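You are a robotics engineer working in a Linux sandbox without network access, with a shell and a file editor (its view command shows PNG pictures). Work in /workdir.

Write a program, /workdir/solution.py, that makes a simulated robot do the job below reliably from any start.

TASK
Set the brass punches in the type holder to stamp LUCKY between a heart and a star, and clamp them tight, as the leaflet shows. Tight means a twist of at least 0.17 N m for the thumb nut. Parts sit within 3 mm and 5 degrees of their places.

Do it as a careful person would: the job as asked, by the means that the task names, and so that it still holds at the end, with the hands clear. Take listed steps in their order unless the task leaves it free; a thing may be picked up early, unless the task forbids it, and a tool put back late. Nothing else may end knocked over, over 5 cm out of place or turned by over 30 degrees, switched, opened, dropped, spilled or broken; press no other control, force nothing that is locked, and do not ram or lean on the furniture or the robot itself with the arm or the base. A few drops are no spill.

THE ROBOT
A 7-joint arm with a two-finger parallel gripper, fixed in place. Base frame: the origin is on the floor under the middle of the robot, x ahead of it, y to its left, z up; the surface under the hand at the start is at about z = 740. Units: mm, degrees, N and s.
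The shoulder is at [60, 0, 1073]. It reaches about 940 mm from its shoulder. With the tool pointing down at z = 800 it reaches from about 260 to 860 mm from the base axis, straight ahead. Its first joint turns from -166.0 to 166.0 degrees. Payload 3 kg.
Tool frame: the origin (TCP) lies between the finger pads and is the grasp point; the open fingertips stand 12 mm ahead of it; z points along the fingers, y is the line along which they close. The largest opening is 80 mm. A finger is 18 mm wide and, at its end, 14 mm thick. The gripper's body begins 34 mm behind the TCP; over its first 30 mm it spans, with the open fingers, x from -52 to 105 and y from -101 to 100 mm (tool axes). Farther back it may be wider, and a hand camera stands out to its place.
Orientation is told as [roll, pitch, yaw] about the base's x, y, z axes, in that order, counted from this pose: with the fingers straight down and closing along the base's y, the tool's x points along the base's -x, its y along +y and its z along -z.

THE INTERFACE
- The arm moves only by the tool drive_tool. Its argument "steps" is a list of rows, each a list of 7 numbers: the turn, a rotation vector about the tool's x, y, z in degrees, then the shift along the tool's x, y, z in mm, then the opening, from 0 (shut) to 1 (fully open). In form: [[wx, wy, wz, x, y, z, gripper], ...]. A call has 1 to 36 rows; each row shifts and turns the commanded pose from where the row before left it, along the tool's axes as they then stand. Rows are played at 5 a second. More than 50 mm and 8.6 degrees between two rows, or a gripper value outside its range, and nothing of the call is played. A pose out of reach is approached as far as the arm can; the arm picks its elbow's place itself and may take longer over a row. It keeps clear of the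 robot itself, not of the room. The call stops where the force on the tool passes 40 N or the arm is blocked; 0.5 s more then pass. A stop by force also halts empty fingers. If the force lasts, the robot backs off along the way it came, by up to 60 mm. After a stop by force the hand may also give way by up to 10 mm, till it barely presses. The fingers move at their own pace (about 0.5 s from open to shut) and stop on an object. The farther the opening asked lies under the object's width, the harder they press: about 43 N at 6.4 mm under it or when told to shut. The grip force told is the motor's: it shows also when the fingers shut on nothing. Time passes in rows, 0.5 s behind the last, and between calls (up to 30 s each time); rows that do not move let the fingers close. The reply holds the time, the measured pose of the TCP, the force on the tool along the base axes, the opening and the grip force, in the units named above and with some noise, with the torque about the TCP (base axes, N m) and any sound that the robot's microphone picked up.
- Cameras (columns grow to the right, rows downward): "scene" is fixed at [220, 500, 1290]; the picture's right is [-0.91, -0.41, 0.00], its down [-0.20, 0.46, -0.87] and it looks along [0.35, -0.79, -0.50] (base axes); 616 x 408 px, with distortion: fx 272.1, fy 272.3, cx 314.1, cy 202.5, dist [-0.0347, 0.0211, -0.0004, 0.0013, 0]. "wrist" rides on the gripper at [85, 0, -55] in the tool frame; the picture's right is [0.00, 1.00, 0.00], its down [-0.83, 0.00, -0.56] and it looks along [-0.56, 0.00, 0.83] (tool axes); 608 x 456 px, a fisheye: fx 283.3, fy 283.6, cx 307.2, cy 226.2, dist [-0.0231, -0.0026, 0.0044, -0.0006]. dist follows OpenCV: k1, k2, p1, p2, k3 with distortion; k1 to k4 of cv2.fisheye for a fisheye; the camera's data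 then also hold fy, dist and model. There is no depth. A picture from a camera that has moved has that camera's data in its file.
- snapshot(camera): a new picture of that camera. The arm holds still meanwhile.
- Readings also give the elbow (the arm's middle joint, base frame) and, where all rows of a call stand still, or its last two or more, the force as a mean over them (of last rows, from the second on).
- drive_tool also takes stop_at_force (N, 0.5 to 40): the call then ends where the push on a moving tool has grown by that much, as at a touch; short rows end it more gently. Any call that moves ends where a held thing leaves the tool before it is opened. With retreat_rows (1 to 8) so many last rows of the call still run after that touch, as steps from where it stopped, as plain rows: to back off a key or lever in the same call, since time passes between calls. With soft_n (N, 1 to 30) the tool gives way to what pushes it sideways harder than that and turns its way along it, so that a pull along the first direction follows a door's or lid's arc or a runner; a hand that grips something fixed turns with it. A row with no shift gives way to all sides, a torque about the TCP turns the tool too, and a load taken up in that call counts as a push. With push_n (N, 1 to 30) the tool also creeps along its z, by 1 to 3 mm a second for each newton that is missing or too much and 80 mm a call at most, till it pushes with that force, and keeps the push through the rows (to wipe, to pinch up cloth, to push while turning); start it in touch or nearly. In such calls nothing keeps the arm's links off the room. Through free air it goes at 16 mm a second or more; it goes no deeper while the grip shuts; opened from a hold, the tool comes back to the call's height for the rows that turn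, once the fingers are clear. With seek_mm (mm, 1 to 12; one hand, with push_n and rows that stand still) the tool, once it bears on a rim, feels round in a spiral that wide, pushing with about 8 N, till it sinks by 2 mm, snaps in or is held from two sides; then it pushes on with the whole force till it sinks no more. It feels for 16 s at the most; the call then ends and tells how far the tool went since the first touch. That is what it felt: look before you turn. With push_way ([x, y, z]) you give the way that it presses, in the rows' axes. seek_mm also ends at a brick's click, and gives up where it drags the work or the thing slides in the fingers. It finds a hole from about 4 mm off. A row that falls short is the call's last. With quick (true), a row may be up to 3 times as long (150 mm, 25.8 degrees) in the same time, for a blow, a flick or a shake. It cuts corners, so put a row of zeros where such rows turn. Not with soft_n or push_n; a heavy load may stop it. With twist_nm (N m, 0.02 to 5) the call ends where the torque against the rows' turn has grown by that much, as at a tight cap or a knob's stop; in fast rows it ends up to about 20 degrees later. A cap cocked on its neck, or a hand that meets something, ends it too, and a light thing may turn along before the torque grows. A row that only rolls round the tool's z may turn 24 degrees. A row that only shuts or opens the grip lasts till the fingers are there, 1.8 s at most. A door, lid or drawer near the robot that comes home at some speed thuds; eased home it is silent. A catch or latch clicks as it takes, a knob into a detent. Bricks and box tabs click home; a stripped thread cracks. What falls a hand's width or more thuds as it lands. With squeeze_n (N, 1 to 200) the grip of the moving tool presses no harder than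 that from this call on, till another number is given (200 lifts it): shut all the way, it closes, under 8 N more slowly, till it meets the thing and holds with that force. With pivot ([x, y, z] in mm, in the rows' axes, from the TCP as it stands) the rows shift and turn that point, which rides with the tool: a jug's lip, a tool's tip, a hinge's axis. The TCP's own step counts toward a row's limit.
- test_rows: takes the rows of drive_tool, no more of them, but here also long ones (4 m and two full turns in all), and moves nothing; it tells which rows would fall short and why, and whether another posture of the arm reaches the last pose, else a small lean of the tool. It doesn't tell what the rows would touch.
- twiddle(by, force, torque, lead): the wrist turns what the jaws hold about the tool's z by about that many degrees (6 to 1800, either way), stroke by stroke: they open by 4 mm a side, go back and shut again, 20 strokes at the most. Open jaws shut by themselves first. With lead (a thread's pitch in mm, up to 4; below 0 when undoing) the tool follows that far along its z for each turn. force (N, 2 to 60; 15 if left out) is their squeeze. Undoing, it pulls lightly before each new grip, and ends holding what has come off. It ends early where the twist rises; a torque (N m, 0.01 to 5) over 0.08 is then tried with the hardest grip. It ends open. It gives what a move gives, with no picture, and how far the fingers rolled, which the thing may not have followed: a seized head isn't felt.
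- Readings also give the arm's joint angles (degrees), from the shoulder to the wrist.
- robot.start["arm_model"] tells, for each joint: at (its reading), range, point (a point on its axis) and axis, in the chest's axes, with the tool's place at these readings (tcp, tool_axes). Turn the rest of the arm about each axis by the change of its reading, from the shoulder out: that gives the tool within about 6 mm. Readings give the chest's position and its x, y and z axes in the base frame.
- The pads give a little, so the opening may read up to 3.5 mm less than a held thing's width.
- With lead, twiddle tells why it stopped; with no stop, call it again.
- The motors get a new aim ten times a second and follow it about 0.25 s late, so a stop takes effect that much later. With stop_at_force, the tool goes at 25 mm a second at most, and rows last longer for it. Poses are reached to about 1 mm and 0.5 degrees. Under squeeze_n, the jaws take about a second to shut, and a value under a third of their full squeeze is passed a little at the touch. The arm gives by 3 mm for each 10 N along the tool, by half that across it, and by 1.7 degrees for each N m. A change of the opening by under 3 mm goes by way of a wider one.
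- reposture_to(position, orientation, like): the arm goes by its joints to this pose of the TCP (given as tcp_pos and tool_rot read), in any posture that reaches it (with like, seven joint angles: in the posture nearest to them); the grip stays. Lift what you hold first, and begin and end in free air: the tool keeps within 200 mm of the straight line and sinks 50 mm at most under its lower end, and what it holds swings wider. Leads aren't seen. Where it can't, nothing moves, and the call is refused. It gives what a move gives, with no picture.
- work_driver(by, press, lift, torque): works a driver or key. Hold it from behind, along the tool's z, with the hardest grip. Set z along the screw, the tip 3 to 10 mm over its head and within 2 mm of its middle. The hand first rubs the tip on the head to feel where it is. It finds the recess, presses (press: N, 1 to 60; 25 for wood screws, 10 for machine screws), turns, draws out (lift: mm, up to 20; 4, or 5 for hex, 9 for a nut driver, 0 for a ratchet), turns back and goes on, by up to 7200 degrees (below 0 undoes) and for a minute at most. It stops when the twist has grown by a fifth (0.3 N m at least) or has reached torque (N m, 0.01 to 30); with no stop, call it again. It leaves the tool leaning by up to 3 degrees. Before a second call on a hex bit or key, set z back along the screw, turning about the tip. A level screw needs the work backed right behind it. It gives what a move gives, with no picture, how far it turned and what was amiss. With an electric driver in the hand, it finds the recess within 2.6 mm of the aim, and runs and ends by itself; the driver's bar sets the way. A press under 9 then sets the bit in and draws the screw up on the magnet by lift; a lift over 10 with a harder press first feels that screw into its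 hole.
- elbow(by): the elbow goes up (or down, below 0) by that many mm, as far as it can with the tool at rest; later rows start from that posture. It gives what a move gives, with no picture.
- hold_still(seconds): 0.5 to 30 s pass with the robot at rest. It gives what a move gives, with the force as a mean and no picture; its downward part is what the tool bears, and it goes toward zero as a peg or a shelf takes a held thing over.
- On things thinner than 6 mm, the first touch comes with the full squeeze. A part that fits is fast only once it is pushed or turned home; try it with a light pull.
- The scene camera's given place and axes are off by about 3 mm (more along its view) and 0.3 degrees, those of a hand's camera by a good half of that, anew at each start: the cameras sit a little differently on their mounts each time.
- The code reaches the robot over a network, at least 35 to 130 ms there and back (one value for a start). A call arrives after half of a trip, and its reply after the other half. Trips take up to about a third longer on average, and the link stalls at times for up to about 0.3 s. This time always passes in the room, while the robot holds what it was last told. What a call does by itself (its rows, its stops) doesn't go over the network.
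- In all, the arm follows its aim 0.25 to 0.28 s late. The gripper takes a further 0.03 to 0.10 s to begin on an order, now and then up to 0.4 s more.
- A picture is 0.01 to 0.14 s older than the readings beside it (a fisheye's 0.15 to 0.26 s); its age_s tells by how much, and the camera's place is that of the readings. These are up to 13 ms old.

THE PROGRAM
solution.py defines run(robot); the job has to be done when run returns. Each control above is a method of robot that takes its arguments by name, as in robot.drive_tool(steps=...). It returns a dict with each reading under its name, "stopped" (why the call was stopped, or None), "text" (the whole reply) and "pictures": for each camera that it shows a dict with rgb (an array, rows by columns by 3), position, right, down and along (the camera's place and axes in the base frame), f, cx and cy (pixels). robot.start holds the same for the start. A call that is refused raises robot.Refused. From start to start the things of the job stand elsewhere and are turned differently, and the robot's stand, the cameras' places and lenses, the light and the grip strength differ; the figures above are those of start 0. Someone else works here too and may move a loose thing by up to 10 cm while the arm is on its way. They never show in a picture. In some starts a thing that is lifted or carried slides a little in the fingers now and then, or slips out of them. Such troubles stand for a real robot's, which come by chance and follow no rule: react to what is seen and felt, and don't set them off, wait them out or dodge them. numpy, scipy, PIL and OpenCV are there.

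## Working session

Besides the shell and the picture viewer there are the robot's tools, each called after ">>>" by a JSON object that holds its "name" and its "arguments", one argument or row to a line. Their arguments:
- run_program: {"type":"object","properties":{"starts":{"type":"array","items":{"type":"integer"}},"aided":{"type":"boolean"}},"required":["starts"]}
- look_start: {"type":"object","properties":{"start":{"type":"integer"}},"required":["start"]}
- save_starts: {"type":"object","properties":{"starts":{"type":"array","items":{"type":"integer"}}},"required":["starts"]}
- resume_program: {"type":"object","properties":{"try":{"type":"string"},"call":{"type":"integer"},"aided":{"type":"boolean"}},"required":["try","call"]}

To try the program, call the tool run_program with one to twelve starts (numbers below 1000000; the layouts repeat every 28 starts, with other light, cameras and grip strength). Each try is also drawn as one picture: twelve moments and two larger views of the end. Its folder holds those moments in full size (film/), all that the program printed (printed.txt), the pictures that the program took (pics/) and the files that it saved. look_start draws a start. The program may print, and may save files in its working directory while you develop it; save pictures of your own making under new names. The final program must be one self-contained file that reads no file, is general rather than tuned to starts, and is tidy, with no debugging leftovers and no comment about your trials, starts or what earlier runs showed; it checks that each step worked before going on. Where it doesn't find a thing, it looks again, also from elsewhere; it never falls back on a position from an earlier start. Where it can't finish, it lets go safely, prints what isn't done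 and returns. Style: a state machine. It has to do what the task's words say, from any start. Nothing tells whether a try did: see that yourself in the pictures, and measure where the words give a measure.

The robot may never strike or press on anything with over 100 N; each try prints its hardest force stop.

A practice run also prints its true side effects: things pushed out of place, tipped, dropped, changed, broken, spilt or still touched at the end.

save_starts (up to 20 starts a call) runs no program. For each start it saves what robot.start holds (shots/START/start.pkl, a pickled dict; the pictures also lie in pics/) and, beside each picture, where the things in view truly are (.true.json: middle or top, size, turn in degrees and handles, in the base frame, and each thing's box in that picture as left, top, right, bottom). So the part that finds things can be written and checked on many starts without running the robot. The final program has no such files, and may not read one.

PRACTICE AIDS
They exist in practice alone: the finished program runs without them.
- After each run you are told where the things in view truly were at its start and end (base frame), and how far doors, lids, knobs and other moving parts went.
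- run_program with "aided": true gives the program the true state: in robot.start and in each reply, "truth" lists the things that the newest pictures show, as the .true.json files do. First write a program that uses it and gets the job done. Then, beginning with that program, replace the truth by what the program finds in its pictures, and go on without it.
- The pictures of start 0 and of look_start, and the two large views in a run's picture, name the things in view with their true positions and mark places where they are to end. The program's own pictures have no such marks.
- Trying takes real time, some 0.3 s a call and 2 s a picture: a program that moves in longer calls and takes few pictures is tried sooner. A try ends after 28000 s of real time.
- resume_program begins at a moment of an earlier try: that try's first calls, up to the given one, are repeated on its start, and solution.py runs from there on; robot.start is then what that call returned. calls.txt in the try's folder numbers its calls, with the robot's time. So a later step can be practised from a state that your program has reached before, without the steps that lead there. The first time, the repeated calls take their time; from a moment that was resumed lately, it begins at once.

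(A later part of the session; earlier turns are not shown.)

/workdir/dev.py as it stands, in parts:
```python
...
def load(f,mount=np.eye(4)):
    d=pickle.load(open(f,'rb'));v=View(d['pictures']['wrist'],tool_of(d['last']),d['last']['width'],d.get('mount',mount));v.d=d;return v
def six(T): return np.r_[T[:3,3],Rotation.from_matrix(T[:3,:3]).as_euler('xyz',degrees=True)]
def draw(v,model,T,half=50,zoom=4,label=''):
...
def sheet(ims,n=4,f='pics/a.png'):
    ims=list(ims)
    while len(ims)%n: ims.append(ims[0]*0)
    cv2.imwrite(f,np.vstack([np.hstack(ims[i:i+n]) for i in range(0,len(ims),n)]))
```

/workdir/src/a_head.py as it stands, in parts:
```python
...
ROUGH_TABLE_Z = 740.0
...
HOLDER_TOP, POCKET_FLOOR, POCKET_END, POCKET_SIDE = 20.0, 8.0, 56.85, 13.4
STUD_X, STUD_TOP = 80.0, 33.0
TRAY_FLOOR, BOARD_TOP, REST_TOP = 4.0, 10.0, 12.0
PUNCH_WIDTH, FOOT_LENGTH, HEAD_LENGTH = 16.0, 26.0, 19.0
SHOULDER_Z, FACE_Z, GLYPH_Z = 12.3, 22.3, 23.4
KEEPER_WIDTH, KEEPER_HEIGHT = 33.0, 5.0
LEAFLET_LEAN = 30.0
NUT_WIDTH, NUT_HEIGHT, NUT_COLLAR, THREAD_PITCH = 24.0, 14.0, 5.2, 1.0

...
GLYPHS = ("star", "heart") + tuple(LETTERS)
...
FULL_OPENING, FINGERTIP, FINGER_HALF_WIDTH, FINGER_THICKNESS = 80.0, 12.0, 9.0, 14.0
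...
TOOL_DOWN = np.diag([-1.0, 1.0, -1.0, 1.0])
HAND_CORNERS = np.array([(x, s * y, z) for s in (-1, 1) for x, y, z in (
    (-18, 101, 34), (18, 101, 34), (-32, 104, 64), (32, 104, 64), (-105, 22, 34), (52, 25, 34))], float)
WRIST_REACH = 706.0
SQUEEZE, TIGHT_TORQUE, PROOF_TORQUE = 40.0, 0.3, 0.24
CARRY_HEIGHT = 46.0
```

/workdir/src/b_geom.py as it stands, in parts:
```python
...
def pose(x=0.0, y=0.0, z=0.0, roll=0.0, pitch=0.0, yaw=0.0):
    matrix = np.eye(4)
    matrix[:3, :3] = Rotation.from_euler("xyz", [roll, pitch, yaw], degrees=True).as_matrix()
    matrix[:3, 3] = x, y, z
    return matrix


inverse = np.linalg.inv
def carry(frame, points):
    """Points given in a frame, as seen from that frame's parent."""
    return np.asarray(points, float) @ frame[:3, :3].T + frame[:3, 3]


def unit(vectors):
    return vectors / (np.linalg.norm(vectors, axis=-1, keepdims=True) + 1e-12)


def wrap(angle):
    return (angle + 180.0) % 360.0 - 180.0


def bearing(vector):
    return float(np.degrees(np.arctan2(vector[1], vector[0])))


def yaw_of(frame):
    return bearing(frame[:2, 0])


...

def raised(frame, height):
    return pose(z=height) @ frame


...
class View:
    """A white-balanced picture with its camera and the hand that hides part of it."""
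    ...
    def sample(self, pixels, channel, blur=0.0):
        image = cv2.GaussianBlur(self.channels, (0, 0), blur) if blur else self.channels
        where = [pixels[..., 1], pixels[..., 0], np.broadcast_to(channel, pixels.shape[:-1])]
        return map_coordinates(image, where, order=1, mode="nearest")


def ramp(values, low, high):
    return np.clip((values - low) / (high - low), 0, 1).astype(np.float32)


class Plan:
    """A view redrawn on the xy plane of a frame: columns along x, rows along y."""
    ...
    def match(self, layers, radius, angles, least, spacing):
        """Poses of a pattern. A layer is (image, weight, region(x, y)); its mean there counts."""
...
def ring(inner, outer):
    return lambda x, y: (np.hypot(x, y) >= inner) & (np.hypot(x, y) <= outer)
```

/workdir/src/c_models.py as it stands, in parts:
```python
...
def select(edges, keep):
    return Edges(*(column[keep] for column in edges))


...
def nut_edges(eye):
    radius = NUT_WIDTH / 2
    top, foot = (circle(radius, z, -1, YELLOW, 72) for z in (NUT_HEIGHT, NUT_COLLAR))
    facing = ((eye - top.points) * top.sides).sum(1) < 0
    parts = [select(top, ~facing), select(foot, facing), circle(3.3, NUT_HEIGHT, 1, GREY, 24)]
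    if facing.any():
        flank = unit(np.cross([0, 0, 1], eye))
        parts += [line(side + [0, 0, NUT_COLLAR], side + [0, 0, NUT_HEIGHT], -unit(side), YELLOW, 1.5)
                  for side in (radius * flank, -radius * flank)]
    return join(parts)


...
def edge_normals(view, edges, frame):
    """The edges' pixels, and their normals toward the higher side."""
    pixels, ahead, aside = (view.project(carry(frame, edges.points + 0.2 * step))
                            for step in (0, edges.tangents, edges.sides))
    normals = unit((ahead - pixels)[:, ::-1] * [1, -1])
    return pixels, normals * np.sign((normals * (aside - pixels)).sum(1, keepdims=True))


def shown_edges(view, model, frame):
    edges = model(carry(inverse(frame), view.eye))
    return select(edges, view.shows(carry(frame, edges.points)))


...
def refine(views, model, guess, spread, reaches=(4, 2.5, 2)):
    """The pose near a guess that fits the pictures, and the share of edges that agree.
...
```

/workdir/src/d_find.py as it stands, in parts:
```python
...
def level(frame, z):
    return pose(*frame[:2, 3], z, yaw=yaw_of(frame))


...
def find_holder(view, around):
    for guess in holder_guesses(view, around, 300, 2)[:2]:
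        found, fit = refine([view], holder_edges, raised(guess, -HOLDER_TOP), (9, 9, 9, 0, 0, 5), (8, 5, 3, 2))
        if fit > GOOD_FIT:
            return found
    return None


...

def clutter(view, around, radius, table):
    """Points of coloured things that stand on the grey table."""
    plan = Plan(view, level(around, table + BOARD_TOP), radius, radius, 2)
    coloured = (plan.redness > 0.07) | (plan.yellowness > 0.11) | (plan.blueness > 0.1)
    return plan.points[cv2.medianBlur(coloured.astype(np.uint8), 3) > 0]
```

View /workdir/pics/b.png

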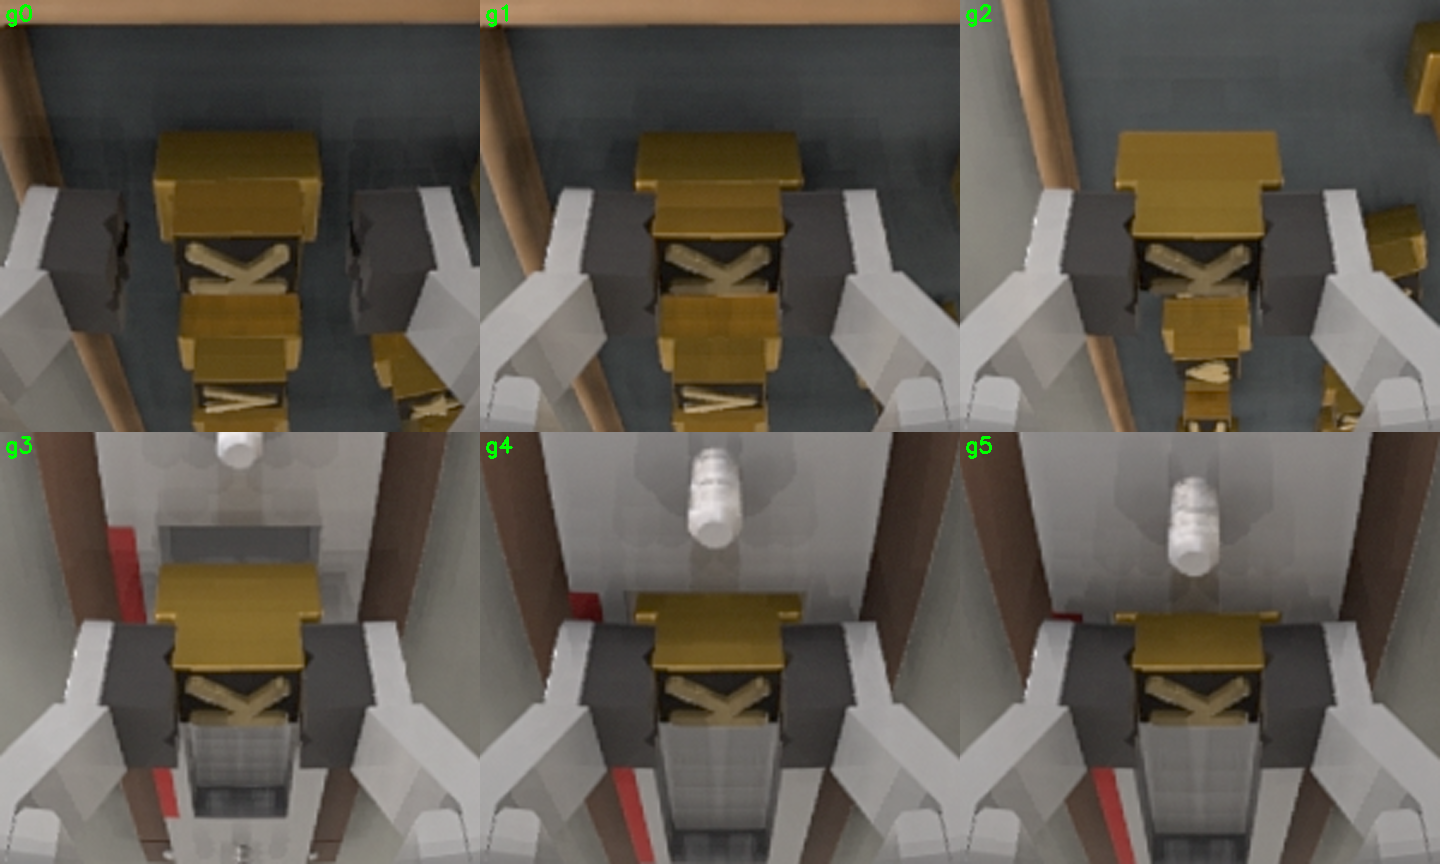

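View /workdir/pics/a.png

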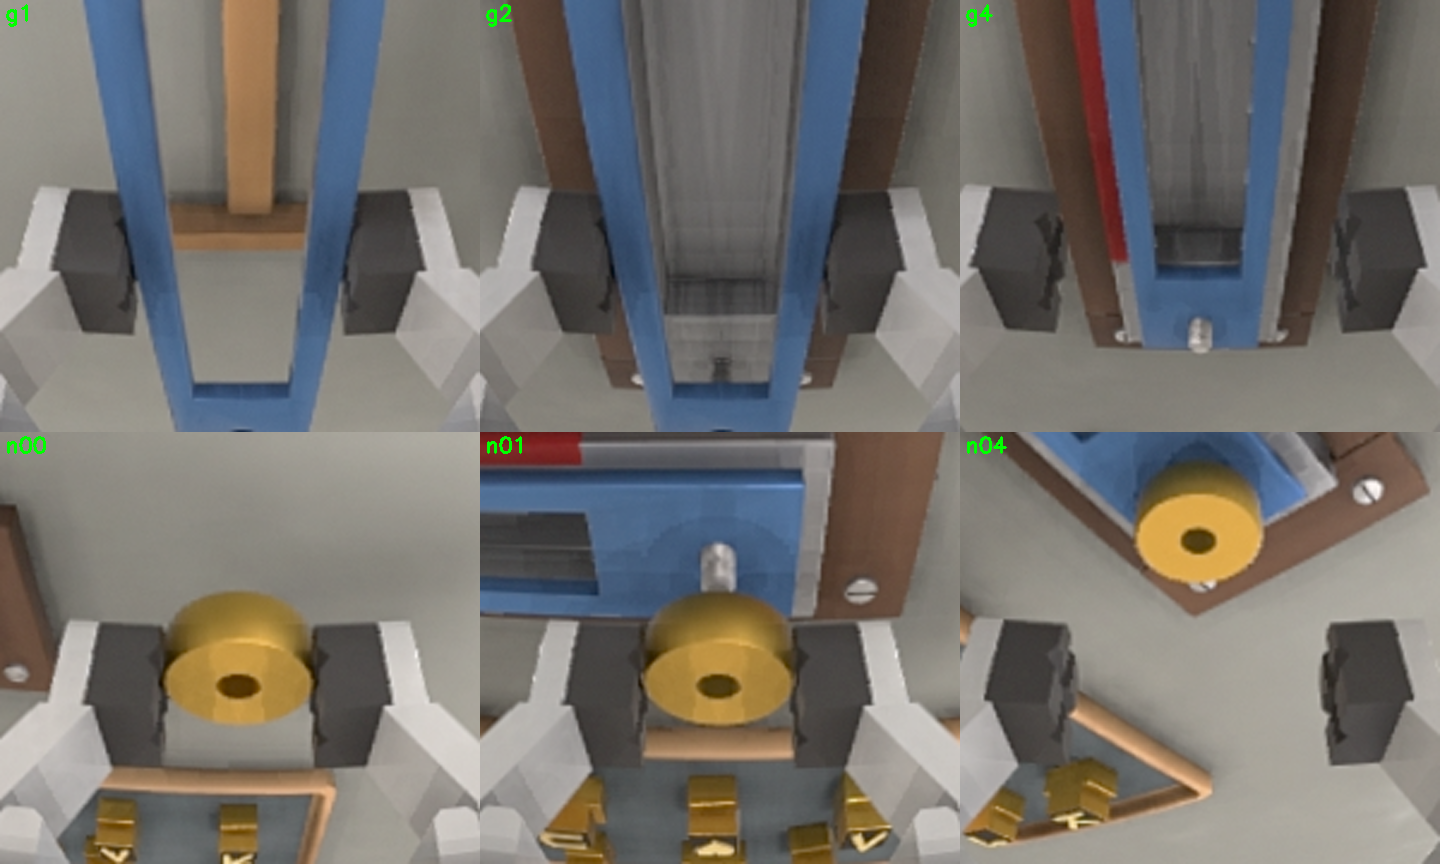

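```bash
cd /workdir && cat > t4.py <<'EOF'
exec(open('dev.py').read())
H=pose(569.6,40.5,740,yaw=-89.94)
for n in ('cal0','cal5','cal6','cal11','cal12'):
    print(n,six(inverse(H)@load(f'runs/005_start0/{n}.pkl').hand))
for s in (9,24):
    v=load(f'runs/006_start{s}/over.pkl');H=find_holder(v,v.hand)
    for n in ('over','v0','v1','v2','v3'):
        v=load(f'runs/006_start{s}/{n}.pkl');print(s,n,six(inverse(H)@v.hand))
        plan = Plan(v, level(H, 740 + NUT_HEIGHT), 300, 300, 1)
        gold = ramp(plan.yellowness, 0.1, 0.18)
        light = np.log(plan.grey + 10) * plan.shown
        layers = [(gold, 1.0, ring(4, 11.5)), (gold, -1.0, ring(14, 19)),(light, 0.4, ring(4, 8)), (light, -0.4, ring(0, 2.5))]
        for g in plan.match(layers, 20, [0], 0.6, 22)[:5]:
            f,q=refine([v], nut_edges, raised(g, -NUT_HEIGHT), (5, 5, 5, 0, 0, 0), (5, 3, 2))
            print('    ',six(inverse(H)@g)[:2],six(inverse(H)@f)[:3],round(q,2))
EOF
python t4.py
```

```text
cal0 [  1.24  41.2  107.5    0.2   25.1   90.24]
cal5 [ -50.      1.95   60.5     0.      0.   -179.96]
cal6 [  38.7     1.16   61.4     0.      0.   -179.96]
cal11 [47.2  -2.05 60.5   0.1   0.1   0.14]
cal12 [-41.6   -0.86  59.9    0.1    0.1    0.24]
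9 over [ 40.28 -31.22 259.23   0.2   10.   105.07]
     [89. 83.] [ 94.02 113.09 -47.95] 0.93
     [191.  -8.] [208.47   4.19 -39.62] 0.95
     [-164.   97.] [-162.75   97.22   -8.6 ] 0.24
     [155. 181.] [157.41 182.39   1.34] 0.2
     [-273.  285.] [-273.    285.     -1.17] 0.0
9 v0 [-2.2  31.02 68.03  0.2  25.   90.17]
     [192.  -8.] [202.19  -7.64  -8.11] 0.93
     [-67.  40.] [-67.91  39.35  -0.82] 0.15
     [-130.   64.] [-130.     64.     -1.17] 0.0
     [62. 40.] [62.86 39.07 -0.83] 0.15
     [-77.  95.] [-75.99  93.    -2.02] 0.3
9 v1 [-1.97  2.22 88.53  0.   -0.1   0.27]
     [ 61. -79.] [ 61.   -79.    -1.17] 0.0
     [ 200. -122.] [ 200.   -122.     -1.17] 0.0
     [  61. -102.] [  61.   -102.     -1.17] 0.0
     [199. 132.] [198.96 134.96   2.35] 0.09
     [ 109. -178.] [ 109.   -178.     -1.17] 0.0
9 v2 [  -2.17    2.12   89.03   -0.1     0.   -179.93]
     [89. 87.] [88.91 91.18 -7.19] 0.87
     [-64. -79.] [-64.   -79.    -1.17] 0.0
     [-64.  85.] [-64.    85.    -1.17] 0.0
     [-201. -123.] [-201.   -123.     -1.17] 0.0
     [ -64. -103.] [ -64.   -103.     -1.17] 0.0
9 v3 [-60.92 131.45  99.13   0.2   20.2   90.17]
     [89. 83.] [ 98.68  83.94 -11.02] 0.96
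     [-222.  193.] [-223.29  194.76   -0.5 ] 0.28
     [ 18. 162.] [ 19.43 161.37  -0.88] 0.19
     [ 41. 162.] [ 40.72 162.    -1.35] 0.02
     [-157.  239.] [-140.85  220.52   19.94] 0.18
24 over [ 37.74 -10.71 255.97  -0.1   10.2   95.37]
     [212.  23.] [236.23  38.04 -45.42] 0.92
     [211.  87.] [234.35 111.66 -44.36] 0.89
     [-144.  144.] [-157.47  158.47  -41.18] 0.44
     [184. 176.] [183.88 176.97  -1.75] 0.34
     [ 20. 174.] [ 22.21 149.1   33.41] 0.73
24 v0 [-2.47 29.4  65.07 -0.1  24.8  89.87]
     [215.  24.] [222.84  25.88  -7.82] 0.92
     [214.  90.] [221.15  93.87  -7.38] 0.92
     [-67.  37.] [-68.34  36.68  -2.41] 0.07
     [-130.   61.] [-130.     61.     -2.83] 0.04
     [125.  61.] [125.    61.    -2.83] 0.0
24 v1 [-0.93  1.26 87.77  0.   -0.1  -0.03]
     [ 62. -82.] [ 62.   -82.    -2.83] 0.0
     [62. 85.] [ 70.8   93.61 -14.24] 0.17
     [201. 130.] [201.43 130.12   6.39] 0.19
     [ 201. -128.] [ 201.   -128.     -2.83] 0.0
     [  62. -106.] [  62.   -106.     -2.83] 0.0
24 v2 [  0.13   1.61  88.37   0.1    0.1  179.77]
     [-65. -82.] [-65.   -82.    -2.83] 0.0
     [-64.  85.] [-65.03  83.66  -2.98] 0.24
     [-205. -127.] [-205.   -127.     -2.83] 0.0
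     [-203.  131.] [-202.66  131.04    0.1 ] 0.47
     [ -65. -106.] [ -65.   -106.     -2.83] 0.0
24 v3 [-58.85 130.69  98.17   0.1   20.2   89.97]
     [214.  88.] [225.49  88.51  -9.61] 0.93
     [-140.  161.] [-139.16  157.41    3.79] 0.22
     [203.  22.] [215.18  21.14  -2.97] 0.68
     [-157.  238.] [-158.35  238.58   -0.39] 0.17
     [ 17. 175.] [ 28.97 194.18 -29.74] 0.69
```

```bash
cd /workdir && cat > t4.py <<'EOF'
exec(open('dev.py').read())
M=pickle.load(open('M0.pkl','rb'))
ims=[]
for n,T in (('n04',pose(569.6,120.5,765)),('n14',pose(569.6,-39.5,765)),('n00',None),('n11',None)):
    v=load(f'runs/009_start0/{n}.pkl',M)
    if T is None: T=v.hand@pose(z=-19)
    f,q=refine([v],nut_edges,T,(5,5,5,0,0,0));g,q2=refine([v],nut_edges,T,(5,5,0,0,0,0))
    print(n,six(inverse(T)@f)[:3],q,six(inverse(T)@g)[:3],q2)
    ims.append(draw(v,nut_edges,g,half=45,zoom=7))
sheet(ims,2)
EOF
python t4.py
```

```text
n04 [ 2.    1.54 -4.11] 0.9276871064201999 [ 0.04 -1.16  0.  ] 0.6496639646159086
n14 [ 0.9  -2.15 -3.63] 0.9426602871107129 [-0.54  0.48  0.  ] 0.6952735049981131
n00 [ 2.86  0.65 -1.77] 0.8085198263265313 [ 0.67  0.51 -0.  ] 0.7007075952311818
n11 [ 2.41  0.53 -0.9 ] 0.805768318678347 [1.34 0.5  0.  ] 0.7561404798566544
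```

View /workdir/pics/a.png

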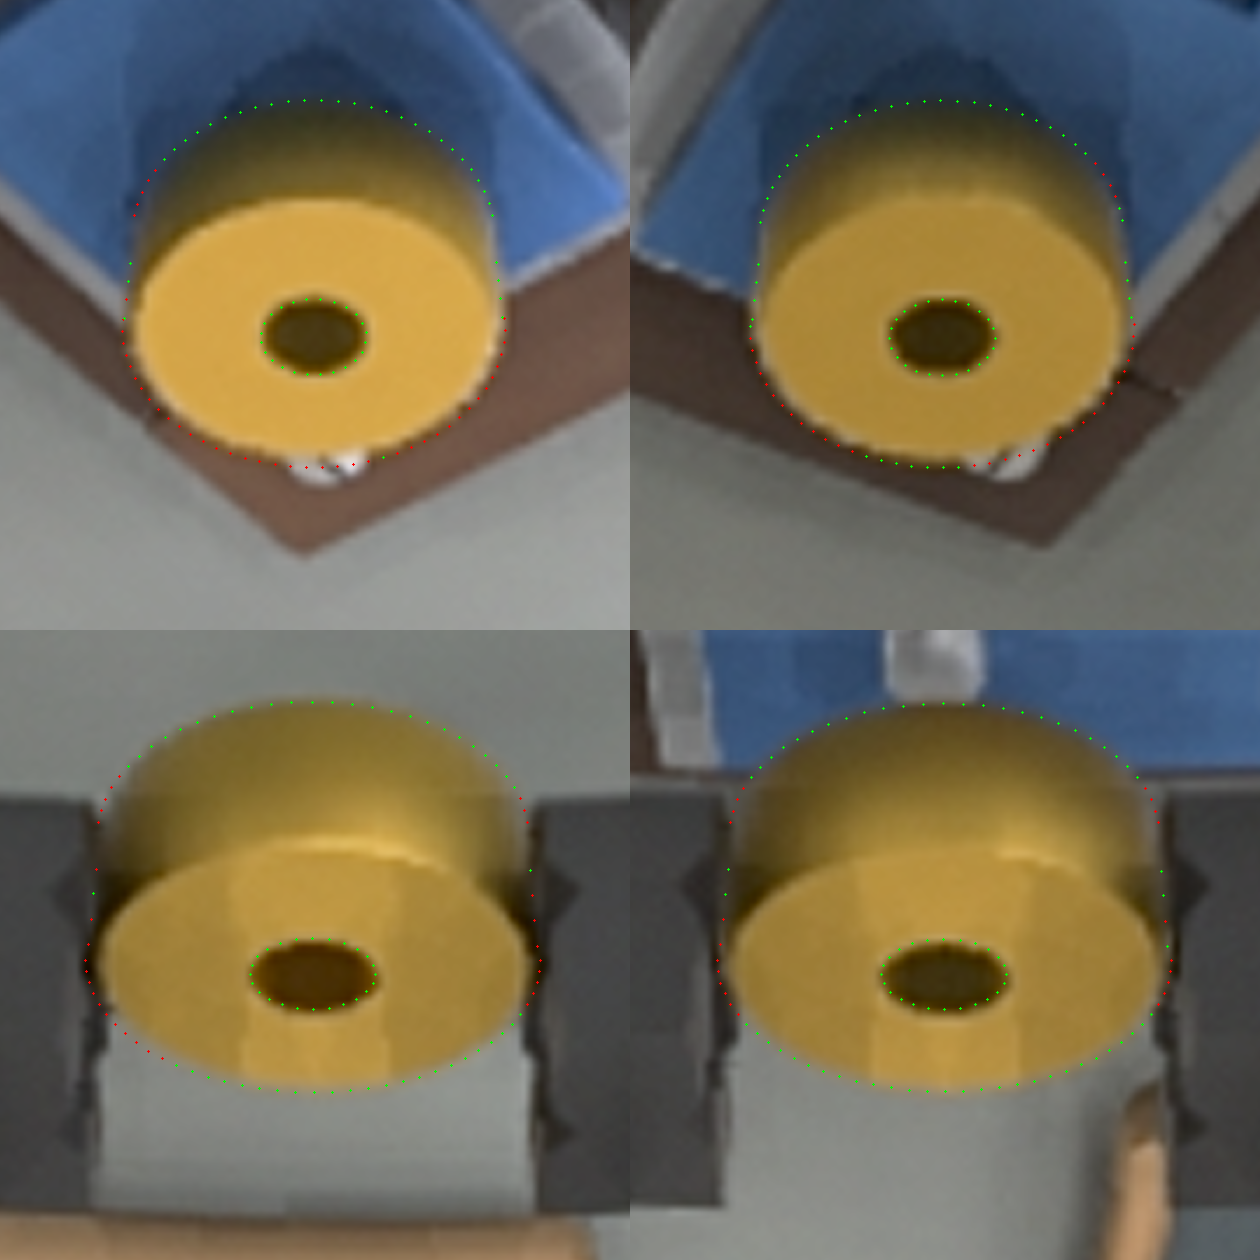

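```bash
cd /workdir && cat > t4.py <<'EOF'
exec(open('dev.py').read())
M=pickle.load(open('M0.pkl','rb'))
np.set_printoptions(precision=0)
def prof(v,T,model=nut_edges,sel=None):
    f,q=refine([v],model,T,(5,5,5,0,0,0),(6,4,2))
    e=shown_edges(v,model,f);e=select(e,sel(e))
    p,n=edge_normals(v,e,f);o=np.arange(-4,4.1,.5)
    for c in (0,int(e.channel[0])): print(c,v.sample(p[:,None]+o[:,None]*n[:,None],c).mean(0))
top=lambda e:(e.points[:,2]>13.9)&(e.channel==1)
v=load('runs/009_start0/n00.pkl',M);prof(v,v.hand@pose(z=-19),sel=lambda e:top(e)&(e.points[:,0]>9))
prof(v,v.hand@pose(z=-19),sel=lambda e:(e.points[:,0]<-9))
v=load('runs/009_start0/n04.pkl',M);prof(v,pose(569.6,120.5,765),sel=top)
for s,xy in ((9,(89,83)),(24,(211,87))):
    v=load(f'runs/006_start{s}/over.pkl');H=find_holder(v,v.hand)
    for n in ('over','v3'):
        v=load(f'runs/006_start{s}/{n}.pkl');print(s,n);prof(v,H@pose(*xy),sel=top)
EOF
python t4.py
```

```text
0 [115. 115. 115. 115. 115. 115. 116. 117. 117. 118. 118. 118. 119. 119. 119. 119. 119.]
1 [ 4.  4.  5.  7. 11. 18. 27. 39. 52. 65. 76. 84. 90. 93. 94. 94. 94.]
0 [98. 98. 99. 98. 97. 94. 90. 85. 81. 79. 78. 78. 79. 79. 79. 79. 79.]
1 [ 2.  3.  4.  7. 11. 17. 25. 33. 41. 48. 53. 57. 59. 60. 61. 62. 63.]
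0 [ 63.  64.  66.  67.  68.  74.  85. 101. 121. 139. 150. 153. 154. 153. 152. 152. 152.]
1 [ 21.  21.  21.  23.  26.  32.  41.  53.  68.  83.  97. 108. 116. 121. 123. 124. 125.]
9 over
0 [67. 65. 64. 62. 61. 62. 66. 73. 80. 86. 89. 90. 90. 90. 90. 89. 88.]
1 [ 2.  2.  3.  6.  9. 15. 23. 32. 42. 52. 61. 68. 72. 75. 75. 75. 73.]
9 v3
0 [77. 76. 76. 75. 74. 73. 73. 76. 81. 86. 88. 89. 90. 89. 89. 89. 89.]
1 [ 4.  4.  5.  6.  9. 14. 21. 30. 40. 50. 59. 66. 71. 74. 75. 76. 76.]
24 over
0 [ 80.  78.  76.  74.  73.  74.  80.  89. 100. 109. 114. 116. 117. 116. 116. 114. 108.]
1 [ 2.  2.  4.  6. 11. 18. 28. 39. 52. 65. 75. 84. 89. 92. 92. 90. 86.]
24 v3
0 [ 97.  96.  95.  94.  93.  92.  93.  97. 104. 109. 112. 113. 113. 112. 111. 106.  99.]
1 [ 4.  4.  4.  6.  9. 15. 23. 33. 45. 57. 68. 76. 81. 83. 83. 83. 81.]
```

```bash
cd /workdir && python - <<'EOF'
import json,glob,collections
c=collections.Counter()
for f in glob.glob('shots/*/pics/*.true.json'):
    for t in json.load(open(f))['things']: c[(t['name'].split()[-1],tuple(t['size']))]+=1
print(c)
EOF
sed -i 's/NUT_WIDTH, NUT_HEIGHT, NUT_COLLAR, THREAD_PITCH = 24.0, 14.0, 5.2, 1.0/NUT_WIDTH, NUT_HEIGHT, NUT_COLLAR, THREAD_PITCH = 23.2, 14.0, 5.2, 1.0/' src/a_head.py
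sed -i 's/circle(3.3, NUT/circle(3.2, NUT/' src/c_models.py
cat > t4.py <<'EOF'
exec(open('dev.py').read())
M=pickle.load(open('M0.pkl','rb'))
for NUT_COLLAR in (4.6,5,5.4):
  for n,T in (('n04',pose(569.6,120.5,765)),('n14',pose(569.6,-39.5,765)),('n00',None),('n01',None),('n10',None),('n11',None)):
    v=load(f'runs/009_start0/{n}.pkl',M)
    if T is None: T=v.hand@pose(z=-19)
    f,q=refine([v],nut_edges,T,(5,5,5,0,0,0));g,q2=refine([v],nut_edges,T,(5,5,0,0,0,0))
    print(n,six(inverse(T)@f)[:3],round(q,2),six(inverse(T)@g)[:3],round(q2,2))
EOF
python t4.py; grep -n "759" runs/009_start0/printed.txt | cut -c1-200
```

```text
Counter({('punch', (16.0, 26.0, 23.0)): 466, ('nut', (24.0, 24.0, 14.0)): 112, ('plate', (190.0, 33.0, 5.0)): 56, ('holder', (200.0, 44.0, 33.0)): 50, ('tray', (280.0, 135.0, 11.0)): 24, ('rest', (142.0, 52.0, 12.0)): 24, ('stone', (20.0, 20.0, 16.0)): 2})
n04 [ 1.04  0.25 -2.14] 0.95 [-0.03 -1.14  0.  ] 0.86
n14 [ 0.18 -0.88 -1.86] 0.95 [-0.61  0.53  0.  ] 0.88
n00 [ 1.72  0.63 -0.76] 0.92 [0.8  0.57 0.  ] 0.88
n01 [ 1.47  0.76 -0.24] 0.9 [ 1.18  0.75 -0.  ] 0.9
n10 [ 1.76  0.56 -0.38] 0.91 [1.27 0.55 0.  ] 0.9
n11 [ 1.77  0.53 -0.19] 0.92 [1.53 0.52 0.  ] 0.92
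n04 [ 0.64 -0.25 -1.58] 0.95 [-0.14 -1.29  0.  ] 0.89
n14 [-0.17 -0.28 -1.23] 0.95 [-0.69  0.64  0.  ] 0.92
n00 [ 0.89  0.63 -0.26] 0.88 [0.56 0.61 0.  ] 0.88
n01 [0.47 0.77 0.37] 0.87 [ 0.95  0.78 -0.  ] 0.87
n10 [0.89 0.56 0.14] 0.87 [1.08 0.56 0.  ] 0.88
n11 [0.85 0.53 0.34] 0.88 [1.31 0.53 0.  ] 0.88
n04 [ 0.29 -0.7  -1.1 ] 0.93 [-0.27 -1.45  0.  ] 0.91
n14 [-0.49  0.27 -0.68] 0.95 [-0.78  0.78  0.  ] 0.94
n00 [0.18 0.68 0.18] 0.82 [0.45 0.68 0.  ] 0.82
n01 [-0.59  0.73  1.02] 0.82 [ 0.99  0.82 -0.  ] 0.8
n10 [-0.12  0.53  0.75] 0.82 [1.1  0.57 0.  ] 0.8
n11 [-0.25  0.54  1.01] 0.82 [1.39 0.57 0.  ] 0.79
13:go [513.6 222.5 759. ] 27.3 [513.2, 222.6, 759.3] [0.1, 0.1, -0.2] F [-0.2, -0.4, 0.0] T [0.01, 0.02, 0.02] w 43.7 0.0  
14:  still 29.6 [512.9, 222.4, 759.1] [-0.3, -0.1, -0.1] F [0.05, -0.07, 0.03] T [-0.03, -0.01, 0.02] w 23.1 26.9  
45:go [ 524.6 -219.5  759. ] 277.0 [524.1, -220.0, 759.0] [-0.2, -0.2, -0.1] F [-0.3, -1.2, 0.3] T [0.03, -0.01, -0.01] w 44.3 0.1  
```

```bash
cd /workdir && sed -i 's/= 23.2, 14.0, 5.2, 1.0/= 23.2, 14.0, 4.8, 1.0/' src/a_head.py && python - <<'EOF'
import re
s=open('src/a_head.py').read()
s=s.replace('''WRIST_REACH = 706.0
SQUEEZE, TIGHT_TORQUE, PROOF_TORQUE = 40.0, 0.3, 0.24
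CARRY_HEIGHT = 46.0
''','''WRIST_REACH, WRIST_ABOVE, WRIST_INWARD = 706.0, 207.4, 88.0
TWIST_RANGE = (-115.0, 205.0)
SQUEEZE, TIGHT_TORQUE, PROOF_TORQUE = 40.0, 0.3, 0.24
TRAVEL_HEIGHT = 72.0
''')
open('src/a_head.py','w').write(s)
s=open('src/d_find.py').read()
s=s.replace('''(5, 5, 5, 0, 0, 0), (5, 3, 2))
            for guess in plan.match(layers, 20, [0], 0.7, 22)[:8]]
    return [found for found, fit in fits if fit > 0.75 and -15 < found[2, 3] - table < 45]''','''(5, 5, 1, 0, 0, 0), (5, 3, 2))
            for guess in plan.match(layers, 20, [0], 0.7, 22)[:8]]
    return [found for found, fit in fits if fit > 0.75]''')
s=s[:s.index('def clutter')]+'''def clutter(view, around, radius, table):
    """Points of coloured things that stand on the grey table."""
    plan = Plan(view, level(around, table + REST_TOP), radius, radius, 2)
    coloured = (plan.redness > 0.07) | (plan.yellowness > 0.11) | (plan.blueness > 0.13)
    return plan.points[cv2.medianBlur(coloured.astype(np.uint8), 3) > 0]

'''
open('src/d_find.py','w').write(s)
EOF
cat > src/e_arm.py <<'EOF'

# ---------------------------------------------------------------- moving the hand

class Trouble(Exception):
    """A step did not go as planned."""


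class Arm:
    """Moves the hand to poses in the base frame and keeps the newest readings."""

    def __init__(self, robot):
        start = robot.start
        self.robot, self.mount = robot, np.eye(4)
        self.table, self.leaflet = ROUGH_TABLE_Z, None
        self.shoulder = np.array(start["arm_model"]["point"][0]) @ start["chest axes"] + start["chest position"]
        self.note(start)
        self.opening, self.corners = FULL_OPENING, HAND_CORNERS

    def note(self, reply):
        self.reading, self.width = reply, reply["width"]
        self.hand = self.aim = pose(*reply["tcp_pos"], *reply["tool_rot"])
        return reply["stopped"]

    def azimuth(self, frame):
        return bearing(frame[:3, 3] - self.shoulder)

    def twist(self, hand=None):
        """How far a hand (by default the real one) is turned against the arm's own direction."""
        hand, near = (self.hand, -self.reading["joint angles"][-1]) if hand is None else (hand, np.mean(TWIST_RANGE))
        return near + wrap(yaw_of(hand) - self.azimuth(hand) - near)

    def leaflet_gap(self, hand):
        return np.inf if self.leaflet is None else carry(inverse(self.leaflet) @ hand, self.corners)[:, 2].min()

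    def can_take(self, hand, gap=4.0):
        """Whether a pose is within reach and clear of the leaflet."""
        flange, up = carry(hand, [0, 0, WRIST_ABOVE]) - self.shoulder, hand[:3, 2]
        wrist = np.linalg.norm(flange - WRIST_INWARD * unit(flange - (flange @ up) * up))
        return (230 < wrist < WRIST_REACH and TWIST_RANGE[0] < self.twist(hand) < TWIST_RANGE[1]
                and self.leaflet_gap(hand) > gap)

    def path(self, start, goal, step, turn=7.5):
        """Poses on the straight way to the goal; the wrist turns the way round that it can."""
        spin = self.twist(goal) + self.azimuth(goal) - self.twist() - self.azimuth(start)
        swing = Rotation.from_matrix((goal @ inverse(start @ pose(yaw=spin)))[:3, :3]).as_rotvec(degrees=True)
        shift = goal[:3, 3] - start[:3, 3]
        count = int(max(np.linalg.norm(shift) / step, (abs(spin) + np.linalg.norm(swing)) / turn)) + 1
        poses = []
        for share in np.arange(1, count + 1) / count:
            frame = pose(*share * shift) @ start @ pose(yaw=share * spin)
            frame[:3, :3] = Rotation.from_rotvec(share * swing, degrees=True).as_matrix() @ frame[:3, :3]
            poses.append(frame)
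        return poses

    def play(self, start, poses, **options):
        """Drives through the poses, and tells why it stopped short if it did."""
        tools = [frame @ TOOL_DOWN for frame in [start] + poses]
        steps = [inverse(before) @ after for before, after in zip(tools, tools[1:])]
        rows = np.array([[*Rotation.from_matrix(step[:3, :3]).as_rotvec(degrees=True), *step[:3, 3],
                          self.opening / FULL_OPENING] for step in steps])
        for first in range(0, len(rows), 36):
            stopped = self.note(self.robot.drive_tool(steps=rows[first:first + 36].tolist(), **options))
            if self.opening == 0 and self.width < 4:
                raise Trouble("the fingers are empty")
            if stopped:
                return stopped
        if "soft_n" not in options and "push_n" not in options and distance(self.hand, poses[-1]) < 6:
            self.aim = poses[-1]
        return None

    def move(self, goal, step=30.0):
        """Goes through free air, bowing away from the leaflet on the way."""
        poses = self.path(self.aim, goal, step)
        if self.leaflet is not None:
            poses = [pose(*np.clip(12 - self.leaflet_gap(frame), 0, 12 * min(i + 1, len(poses) - 1 - i))
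                          * self.leaflet[:3, 2]) @ frame for i, frame in enumerate(poses)]
        stopped = self.play(self.aim, poses + [goal])
        if stopped or distance(self.hand, goal) > 15:
            raise Trouble(stopped or "the hand fell short")

    def rise(self):
        missing = self.table + TRAVEL_HEIGHT - self.aim[2, 3]
        if missing > 3:
            heights = np.linspace(0, missing, int(missing / 10) + 2)[1:]
            stopped = self.play(self.aim, [raised(self.aim, height) for height in [*heights, missing]])
            if stopped:
                raise Trouble(stopped)

    def travel(self, goal):
        """Goes up, and across to the goal or to a safe height above it."""
        self.rise()
        self.move(raised(goal, max(0.0, self.table + TRAVEL_HEIGHT - goal[2, 3])))

    def glide(self, goal, step=4.0, touch=8.0, give=10.0):
        """Goes a short way exactly and softly; tells whether it met something."""
        return bool(self.play(self.hand, self.path(self.hand, goal, step), soft_n=give, stop_at_force=touch))

    def press(self, force):
        self.play(self.hand, [self.hand] * 3, push_n=force)

    def grip(self, opening):
        self.opening = opening
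        self.play(self.aim, [self.aim] * 4, squeeze_n=SQUEEZE)

    def look(self):
        return View(self.robot.snapshot(camera="wrist")["pictures"]["wrist"], self.hand, self.width, self.mount)

    def look_at(self, spot, height, away=0.0):
        """A picture of a spot from above, with the wrist turned by about `away` degrees from now."""
        choices = []
        for turn, (pitch, behind) in product(range(0, 360, 20), ((0, -20), (0, 20), (15, -60), (15, -20), (0, 60))):
            hand = pose(*spot[:2, 3], self.table + height, yaw=yaw_of(self.hand) + turn) @ pose(-behind, pitch=pitch)
            if self.can_take(hand, 15):
                spin = abs(self.twist(hand) - self.twist())
                choices.append((abs(spin - away) + 2 * abs(behind + 20) + 3 * pitch, hand))
        if not choices:
            raise Trouble("there is no pose from which to look")
        self.travel(min(choices, key=lambda choice: choice[0])[1])
        return self.look()

EOF
cat > src/f_grasp.py <<'EOF'

# ---------------------------------------------------------------- grasps

# hand: the hand's pose in the part's frame; width: what the fingers will hold.
Grasp = namedtuple("Grasp", "hand width cost")


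def leaning(tips, turn, roll, pitch):
    """A hand with the middle between its fingertips at a given point."""
    return pose(*tips, roll, pitch, turn) @ pose(z=FINGERTIP)


def dip(angle, lever):
    return lever * abs(np.sin(np.radians(angle)))


def punch_grasps():
    """By the head, with no finger standing out on the star's side; else by the flanks, to be regripped."""
    for turn, roll, pitch, aside in product((0, 90, 180, 270), (0, -4, 4, -8, 8), range(-10, 30, 5), (0, 2.5)):
        height = SHOULDER_Z + 0.7 + dip(pitch, FINGER_HALF_WIDTH) + dip(roll, FOOT_LENGTH / 2)
        cost = abs(pitch) / 10 + abs(roll) / 3 + aside / 3
        if turn % 180:
            yield Grasp(leaning((0, aside, height), turn, roll, pitch), PUNCH_WIDTH, cost + 5)
        else:
            x = 2 + aside + dip(max(0, pitch if turn else -pitch), FACE_Z - SHOULDER_Z)
            yield Grasp(leaning((x, 0, height), turn, roll, pitch), HEAD_LENGTH, cost)


def keeper_grasps(room_below):
    for turn, roll, pitch, x in product((0, 180), range(-14, 15, 2), (0, -10, 10, 20), (0, -12, 12)):
        sag = dip(roll, KEEPER_WIDTH / 2)
        height = max(min(-2.5, 1 - sag), 1 + 2 * sag + dip(pitch, FINGER_HALF_WIDTH) - room_below)
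        yield Grasp(leaning((x, 0, height), turn, roll, pitch), KEEPER_WIDTH,
                    abs(pitch) / 10 + abs(roll) / 3 + abs(x) / 8)


def nut_grasps():
    for turn, pitch in product(range(0, 360, 10), (0, 10, 20)):
        yield Grasp(leaning((0, 0, NUT_GRIP), turn, 0, pitch), NUT_WIDTH, pitch / 2)


def clearance(hand, opening, points):
    """How far the open hand stays from the points."""
    if not len(points):
        return np.inf
    local = carry(inverse(hand), points)
    local[:, 1] = abs(local[:, 1])
    inner, wide = opening / 2, FINGER_HALF_WIDTH
    boxes = np.array([((-wide, inner, -FINGERTIP), (wide, inner + FINGER_THICKNESS + 1, 99)),
                      ((-13, inner, 6), (13, inner + 29, 99)),
                      ((-32, -104, 34), (32, 104, 99)), ((-105, -25, 34), (52, 25, 99))])
    beyond = np.maximum(boxes[:, 0] - local[:, None], local[:, None] - boxes[:, 1])
    return float((np.linalg.norm(np.maximum(beyond, 0), axis=-1) + np.minimum(beyond.max(-1), 0)).min())


def box_points(boxes):
    """Points all over the tops of some boxes."""
    return np.array([(x, y, high[2]) for low, high in boxes
                     for x in np.linspace(low[0], high[0], int((high[0] - low[0]) / 3) + 2)
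                     for y in np.linspace(low[1], high[1], int((high[1] - low[1]) / 3) + 2)])


def boxes_of(part):
    nut = [((-12, -12, 0), (12, 12, NUT_HEIGHT))]
    return PUNCH_BOXES if part in GLYPHS else KEEPER_BOXES if part == "keeper" else nut


HOLDER_POINTS = box_points([((-116, -33, 0), (116, 33, BOARD_TOP)), ((-100, -22, 0), (100, 22, HOLDER_TOP - 1))]
                           + [((x - 3, -3, 0), (x + 3, 3, STUD_TOP)) for x in (-STUD_X, STUD_X)])

EOF
python - <<'EOF'
s=open('/workdir/src/b_geom.py').read()
s=s.replace('''def raised(''','''def distance(a, b):
    return float(np.linalg.norm(a[:3, 3] - b[:3, 3]))


def raised(''')
open('/workdir/src/b_geom.py','w').write(s)
s=open('/workdir/src/a_head.py').read()
s=s.replace('TRAVEL_HEIGHT = 72.0\n','TRAVEL_HEIGHT = 72.0\nNUT_GRIP = 7.5  # fingertips this high on a seated nut pass over the punches\n')
open('/workdir/src/a_head.py','w').write(s)
EOF
sed -n 17,44p runs/009_start0/printed.txt | cut -c1-330
```

```text
go [569.6 120.5 798. ] 34.3 [569.8, 120.4, 797.8] [0.3, -0.3, -0.1] F [-0.3, -0.4, -0.5] T [0.02, -0.02, 0.04] w 23.1 27.0  
go [569.6 120.5 784. ] 36.4 [569.6, 120.3, 790.2] [0.2, -0.3, -0.1] F [-0.2, 0.2, -0.2] T [-0.03, -0.02, -0.02] w 23.0 26.2 stopped in row 8: the force on the tool changed by as much as was aske 
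  still 37.7 [569.6, 120.3, 790.2] [0.3, -0.3, -0.1] F [-2.06, -0.52, 4.21] T [-0.01, 0.05, 0.02] w 23.0 26.9  
tw 65.7 [569.8, 119.4, 789.4] [0.2, 0.0, -0.6] F [0.11, 0.19, -0.02] T [0.02, -0.01, 0.05] w 36.8 0.0  [('fingers rolled', 360.0), ('strokes', 4)]
clock: 65.7
tcp_pos: [569.8, 119.4, 789.4]
tool_rot: [0.2, 0.0, -0.6]
force: [-0.6, 0.1, -0.2]
mean force: [0.11, 0.19, -0.02]
wrist_torque: [0.02, -0.01, 0.05]
width: 36.8
grip_force: 0.0
joint angles: [17.1, 26.2, -3.4, 131.5, 4.4, 22.4, 10.5]
elbow: [264.7, 57.3, 1318.6]
chest position: [-0.2, 0.1, 1072.9]
chest axes: [[1.0, 0.0, 0.0], [0.0, 1.0, 0.0], [0.0, 0.0, 1.0]]
fingers rolled: 360.0
strokes: 4
tw 93.5 [569.3, 119.6, 788.5] [0.3, -0.3, -0.5] F [0.11, -0.02, -0.12] T [-0.01, -0.01, -0.02] w 35.6 0.1  [('fingers rolled', 360.0), ('strokes', 4)]
tw 121.4 [569.4, 119.5, 787.0] [0.4, -0.5, -0.8] F [-0.05, 0.07, -0.1] T [0.03, -0.04, -0.04] w 36.0 0.0  [('fingers rolled', 360.0), ('strokes', 4)]
tw 149.5 [569.3, 119.5, 786.1] [0.9, -0.6, -1.2] F [-0.03, 0.36, -0.24] T [0.0, 0.01, -0.04] w 36.0 0.0  [('fingers rolled', 360.0), ('strokes', 4)]
tw 177.0 [570.0, 119.4, 786.0] [1.1, -0.6, -1.7] F [-0.01, -0.07, -0.01] T [0.0, 0.07, -0.01] w 35.8 0.0  [('fingers rolled', 360.0), ('strokes', 4)]
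tw 204.3 [570.3, 119.4, 785.7] [1.1, -0.4, -2.0] F [-0.08, 0.0, -0.14] T [-0.03, 0.01, -0.01] w 35.4 0.0  [('fingers rolled', 360.0), ('strokes', 4)]
tw 233.6 [570.5, 119.4, 786.0] [1.3, -0.4, -1.4] F [0.22, 0.05, -0.04] T [-0.03, -0.01, 0.01] w 35.5 0.1  [('fingers rolled', 360.0), ('strokes', 4)]
tw 269.0 [570.2, 119.4, 785.7] [0.3, -1.3, 52.7] F [-0.09, 0.06, 0.12] T [0.02, 0.02, 0.01] w 36.1 0.1 the twist at the wrist rose to the torque asked for [('fingers rolled', 184.0), ('strokes', 5)]
go [570.2 119.4 815.7] 270.3 [570.6, 119.8, 814.3] [0.3, -1.3, 52.7] F [0.2, 0.4, -0.8] T [-0.01, -0.02, 0.03] w 40.5 0.0  
go [ 524.6 -219.5  819. ] 272.6 [527.1, -217.0, 818.8] [0.3, -0.1, -0.4] F [0.1, -0.8, 0.4] T [0.01, 0.02, -0.03] w 44.3 0.0  
go [ 524.6 -219.5  774. ] 275.6 [524.7, -219.3, 774.3] [0.1, 0.0, 0.3] F [0.8, -0.7, 0.2] T [-0.01, -0.01, 0.01] w 44.3 0.0  
```

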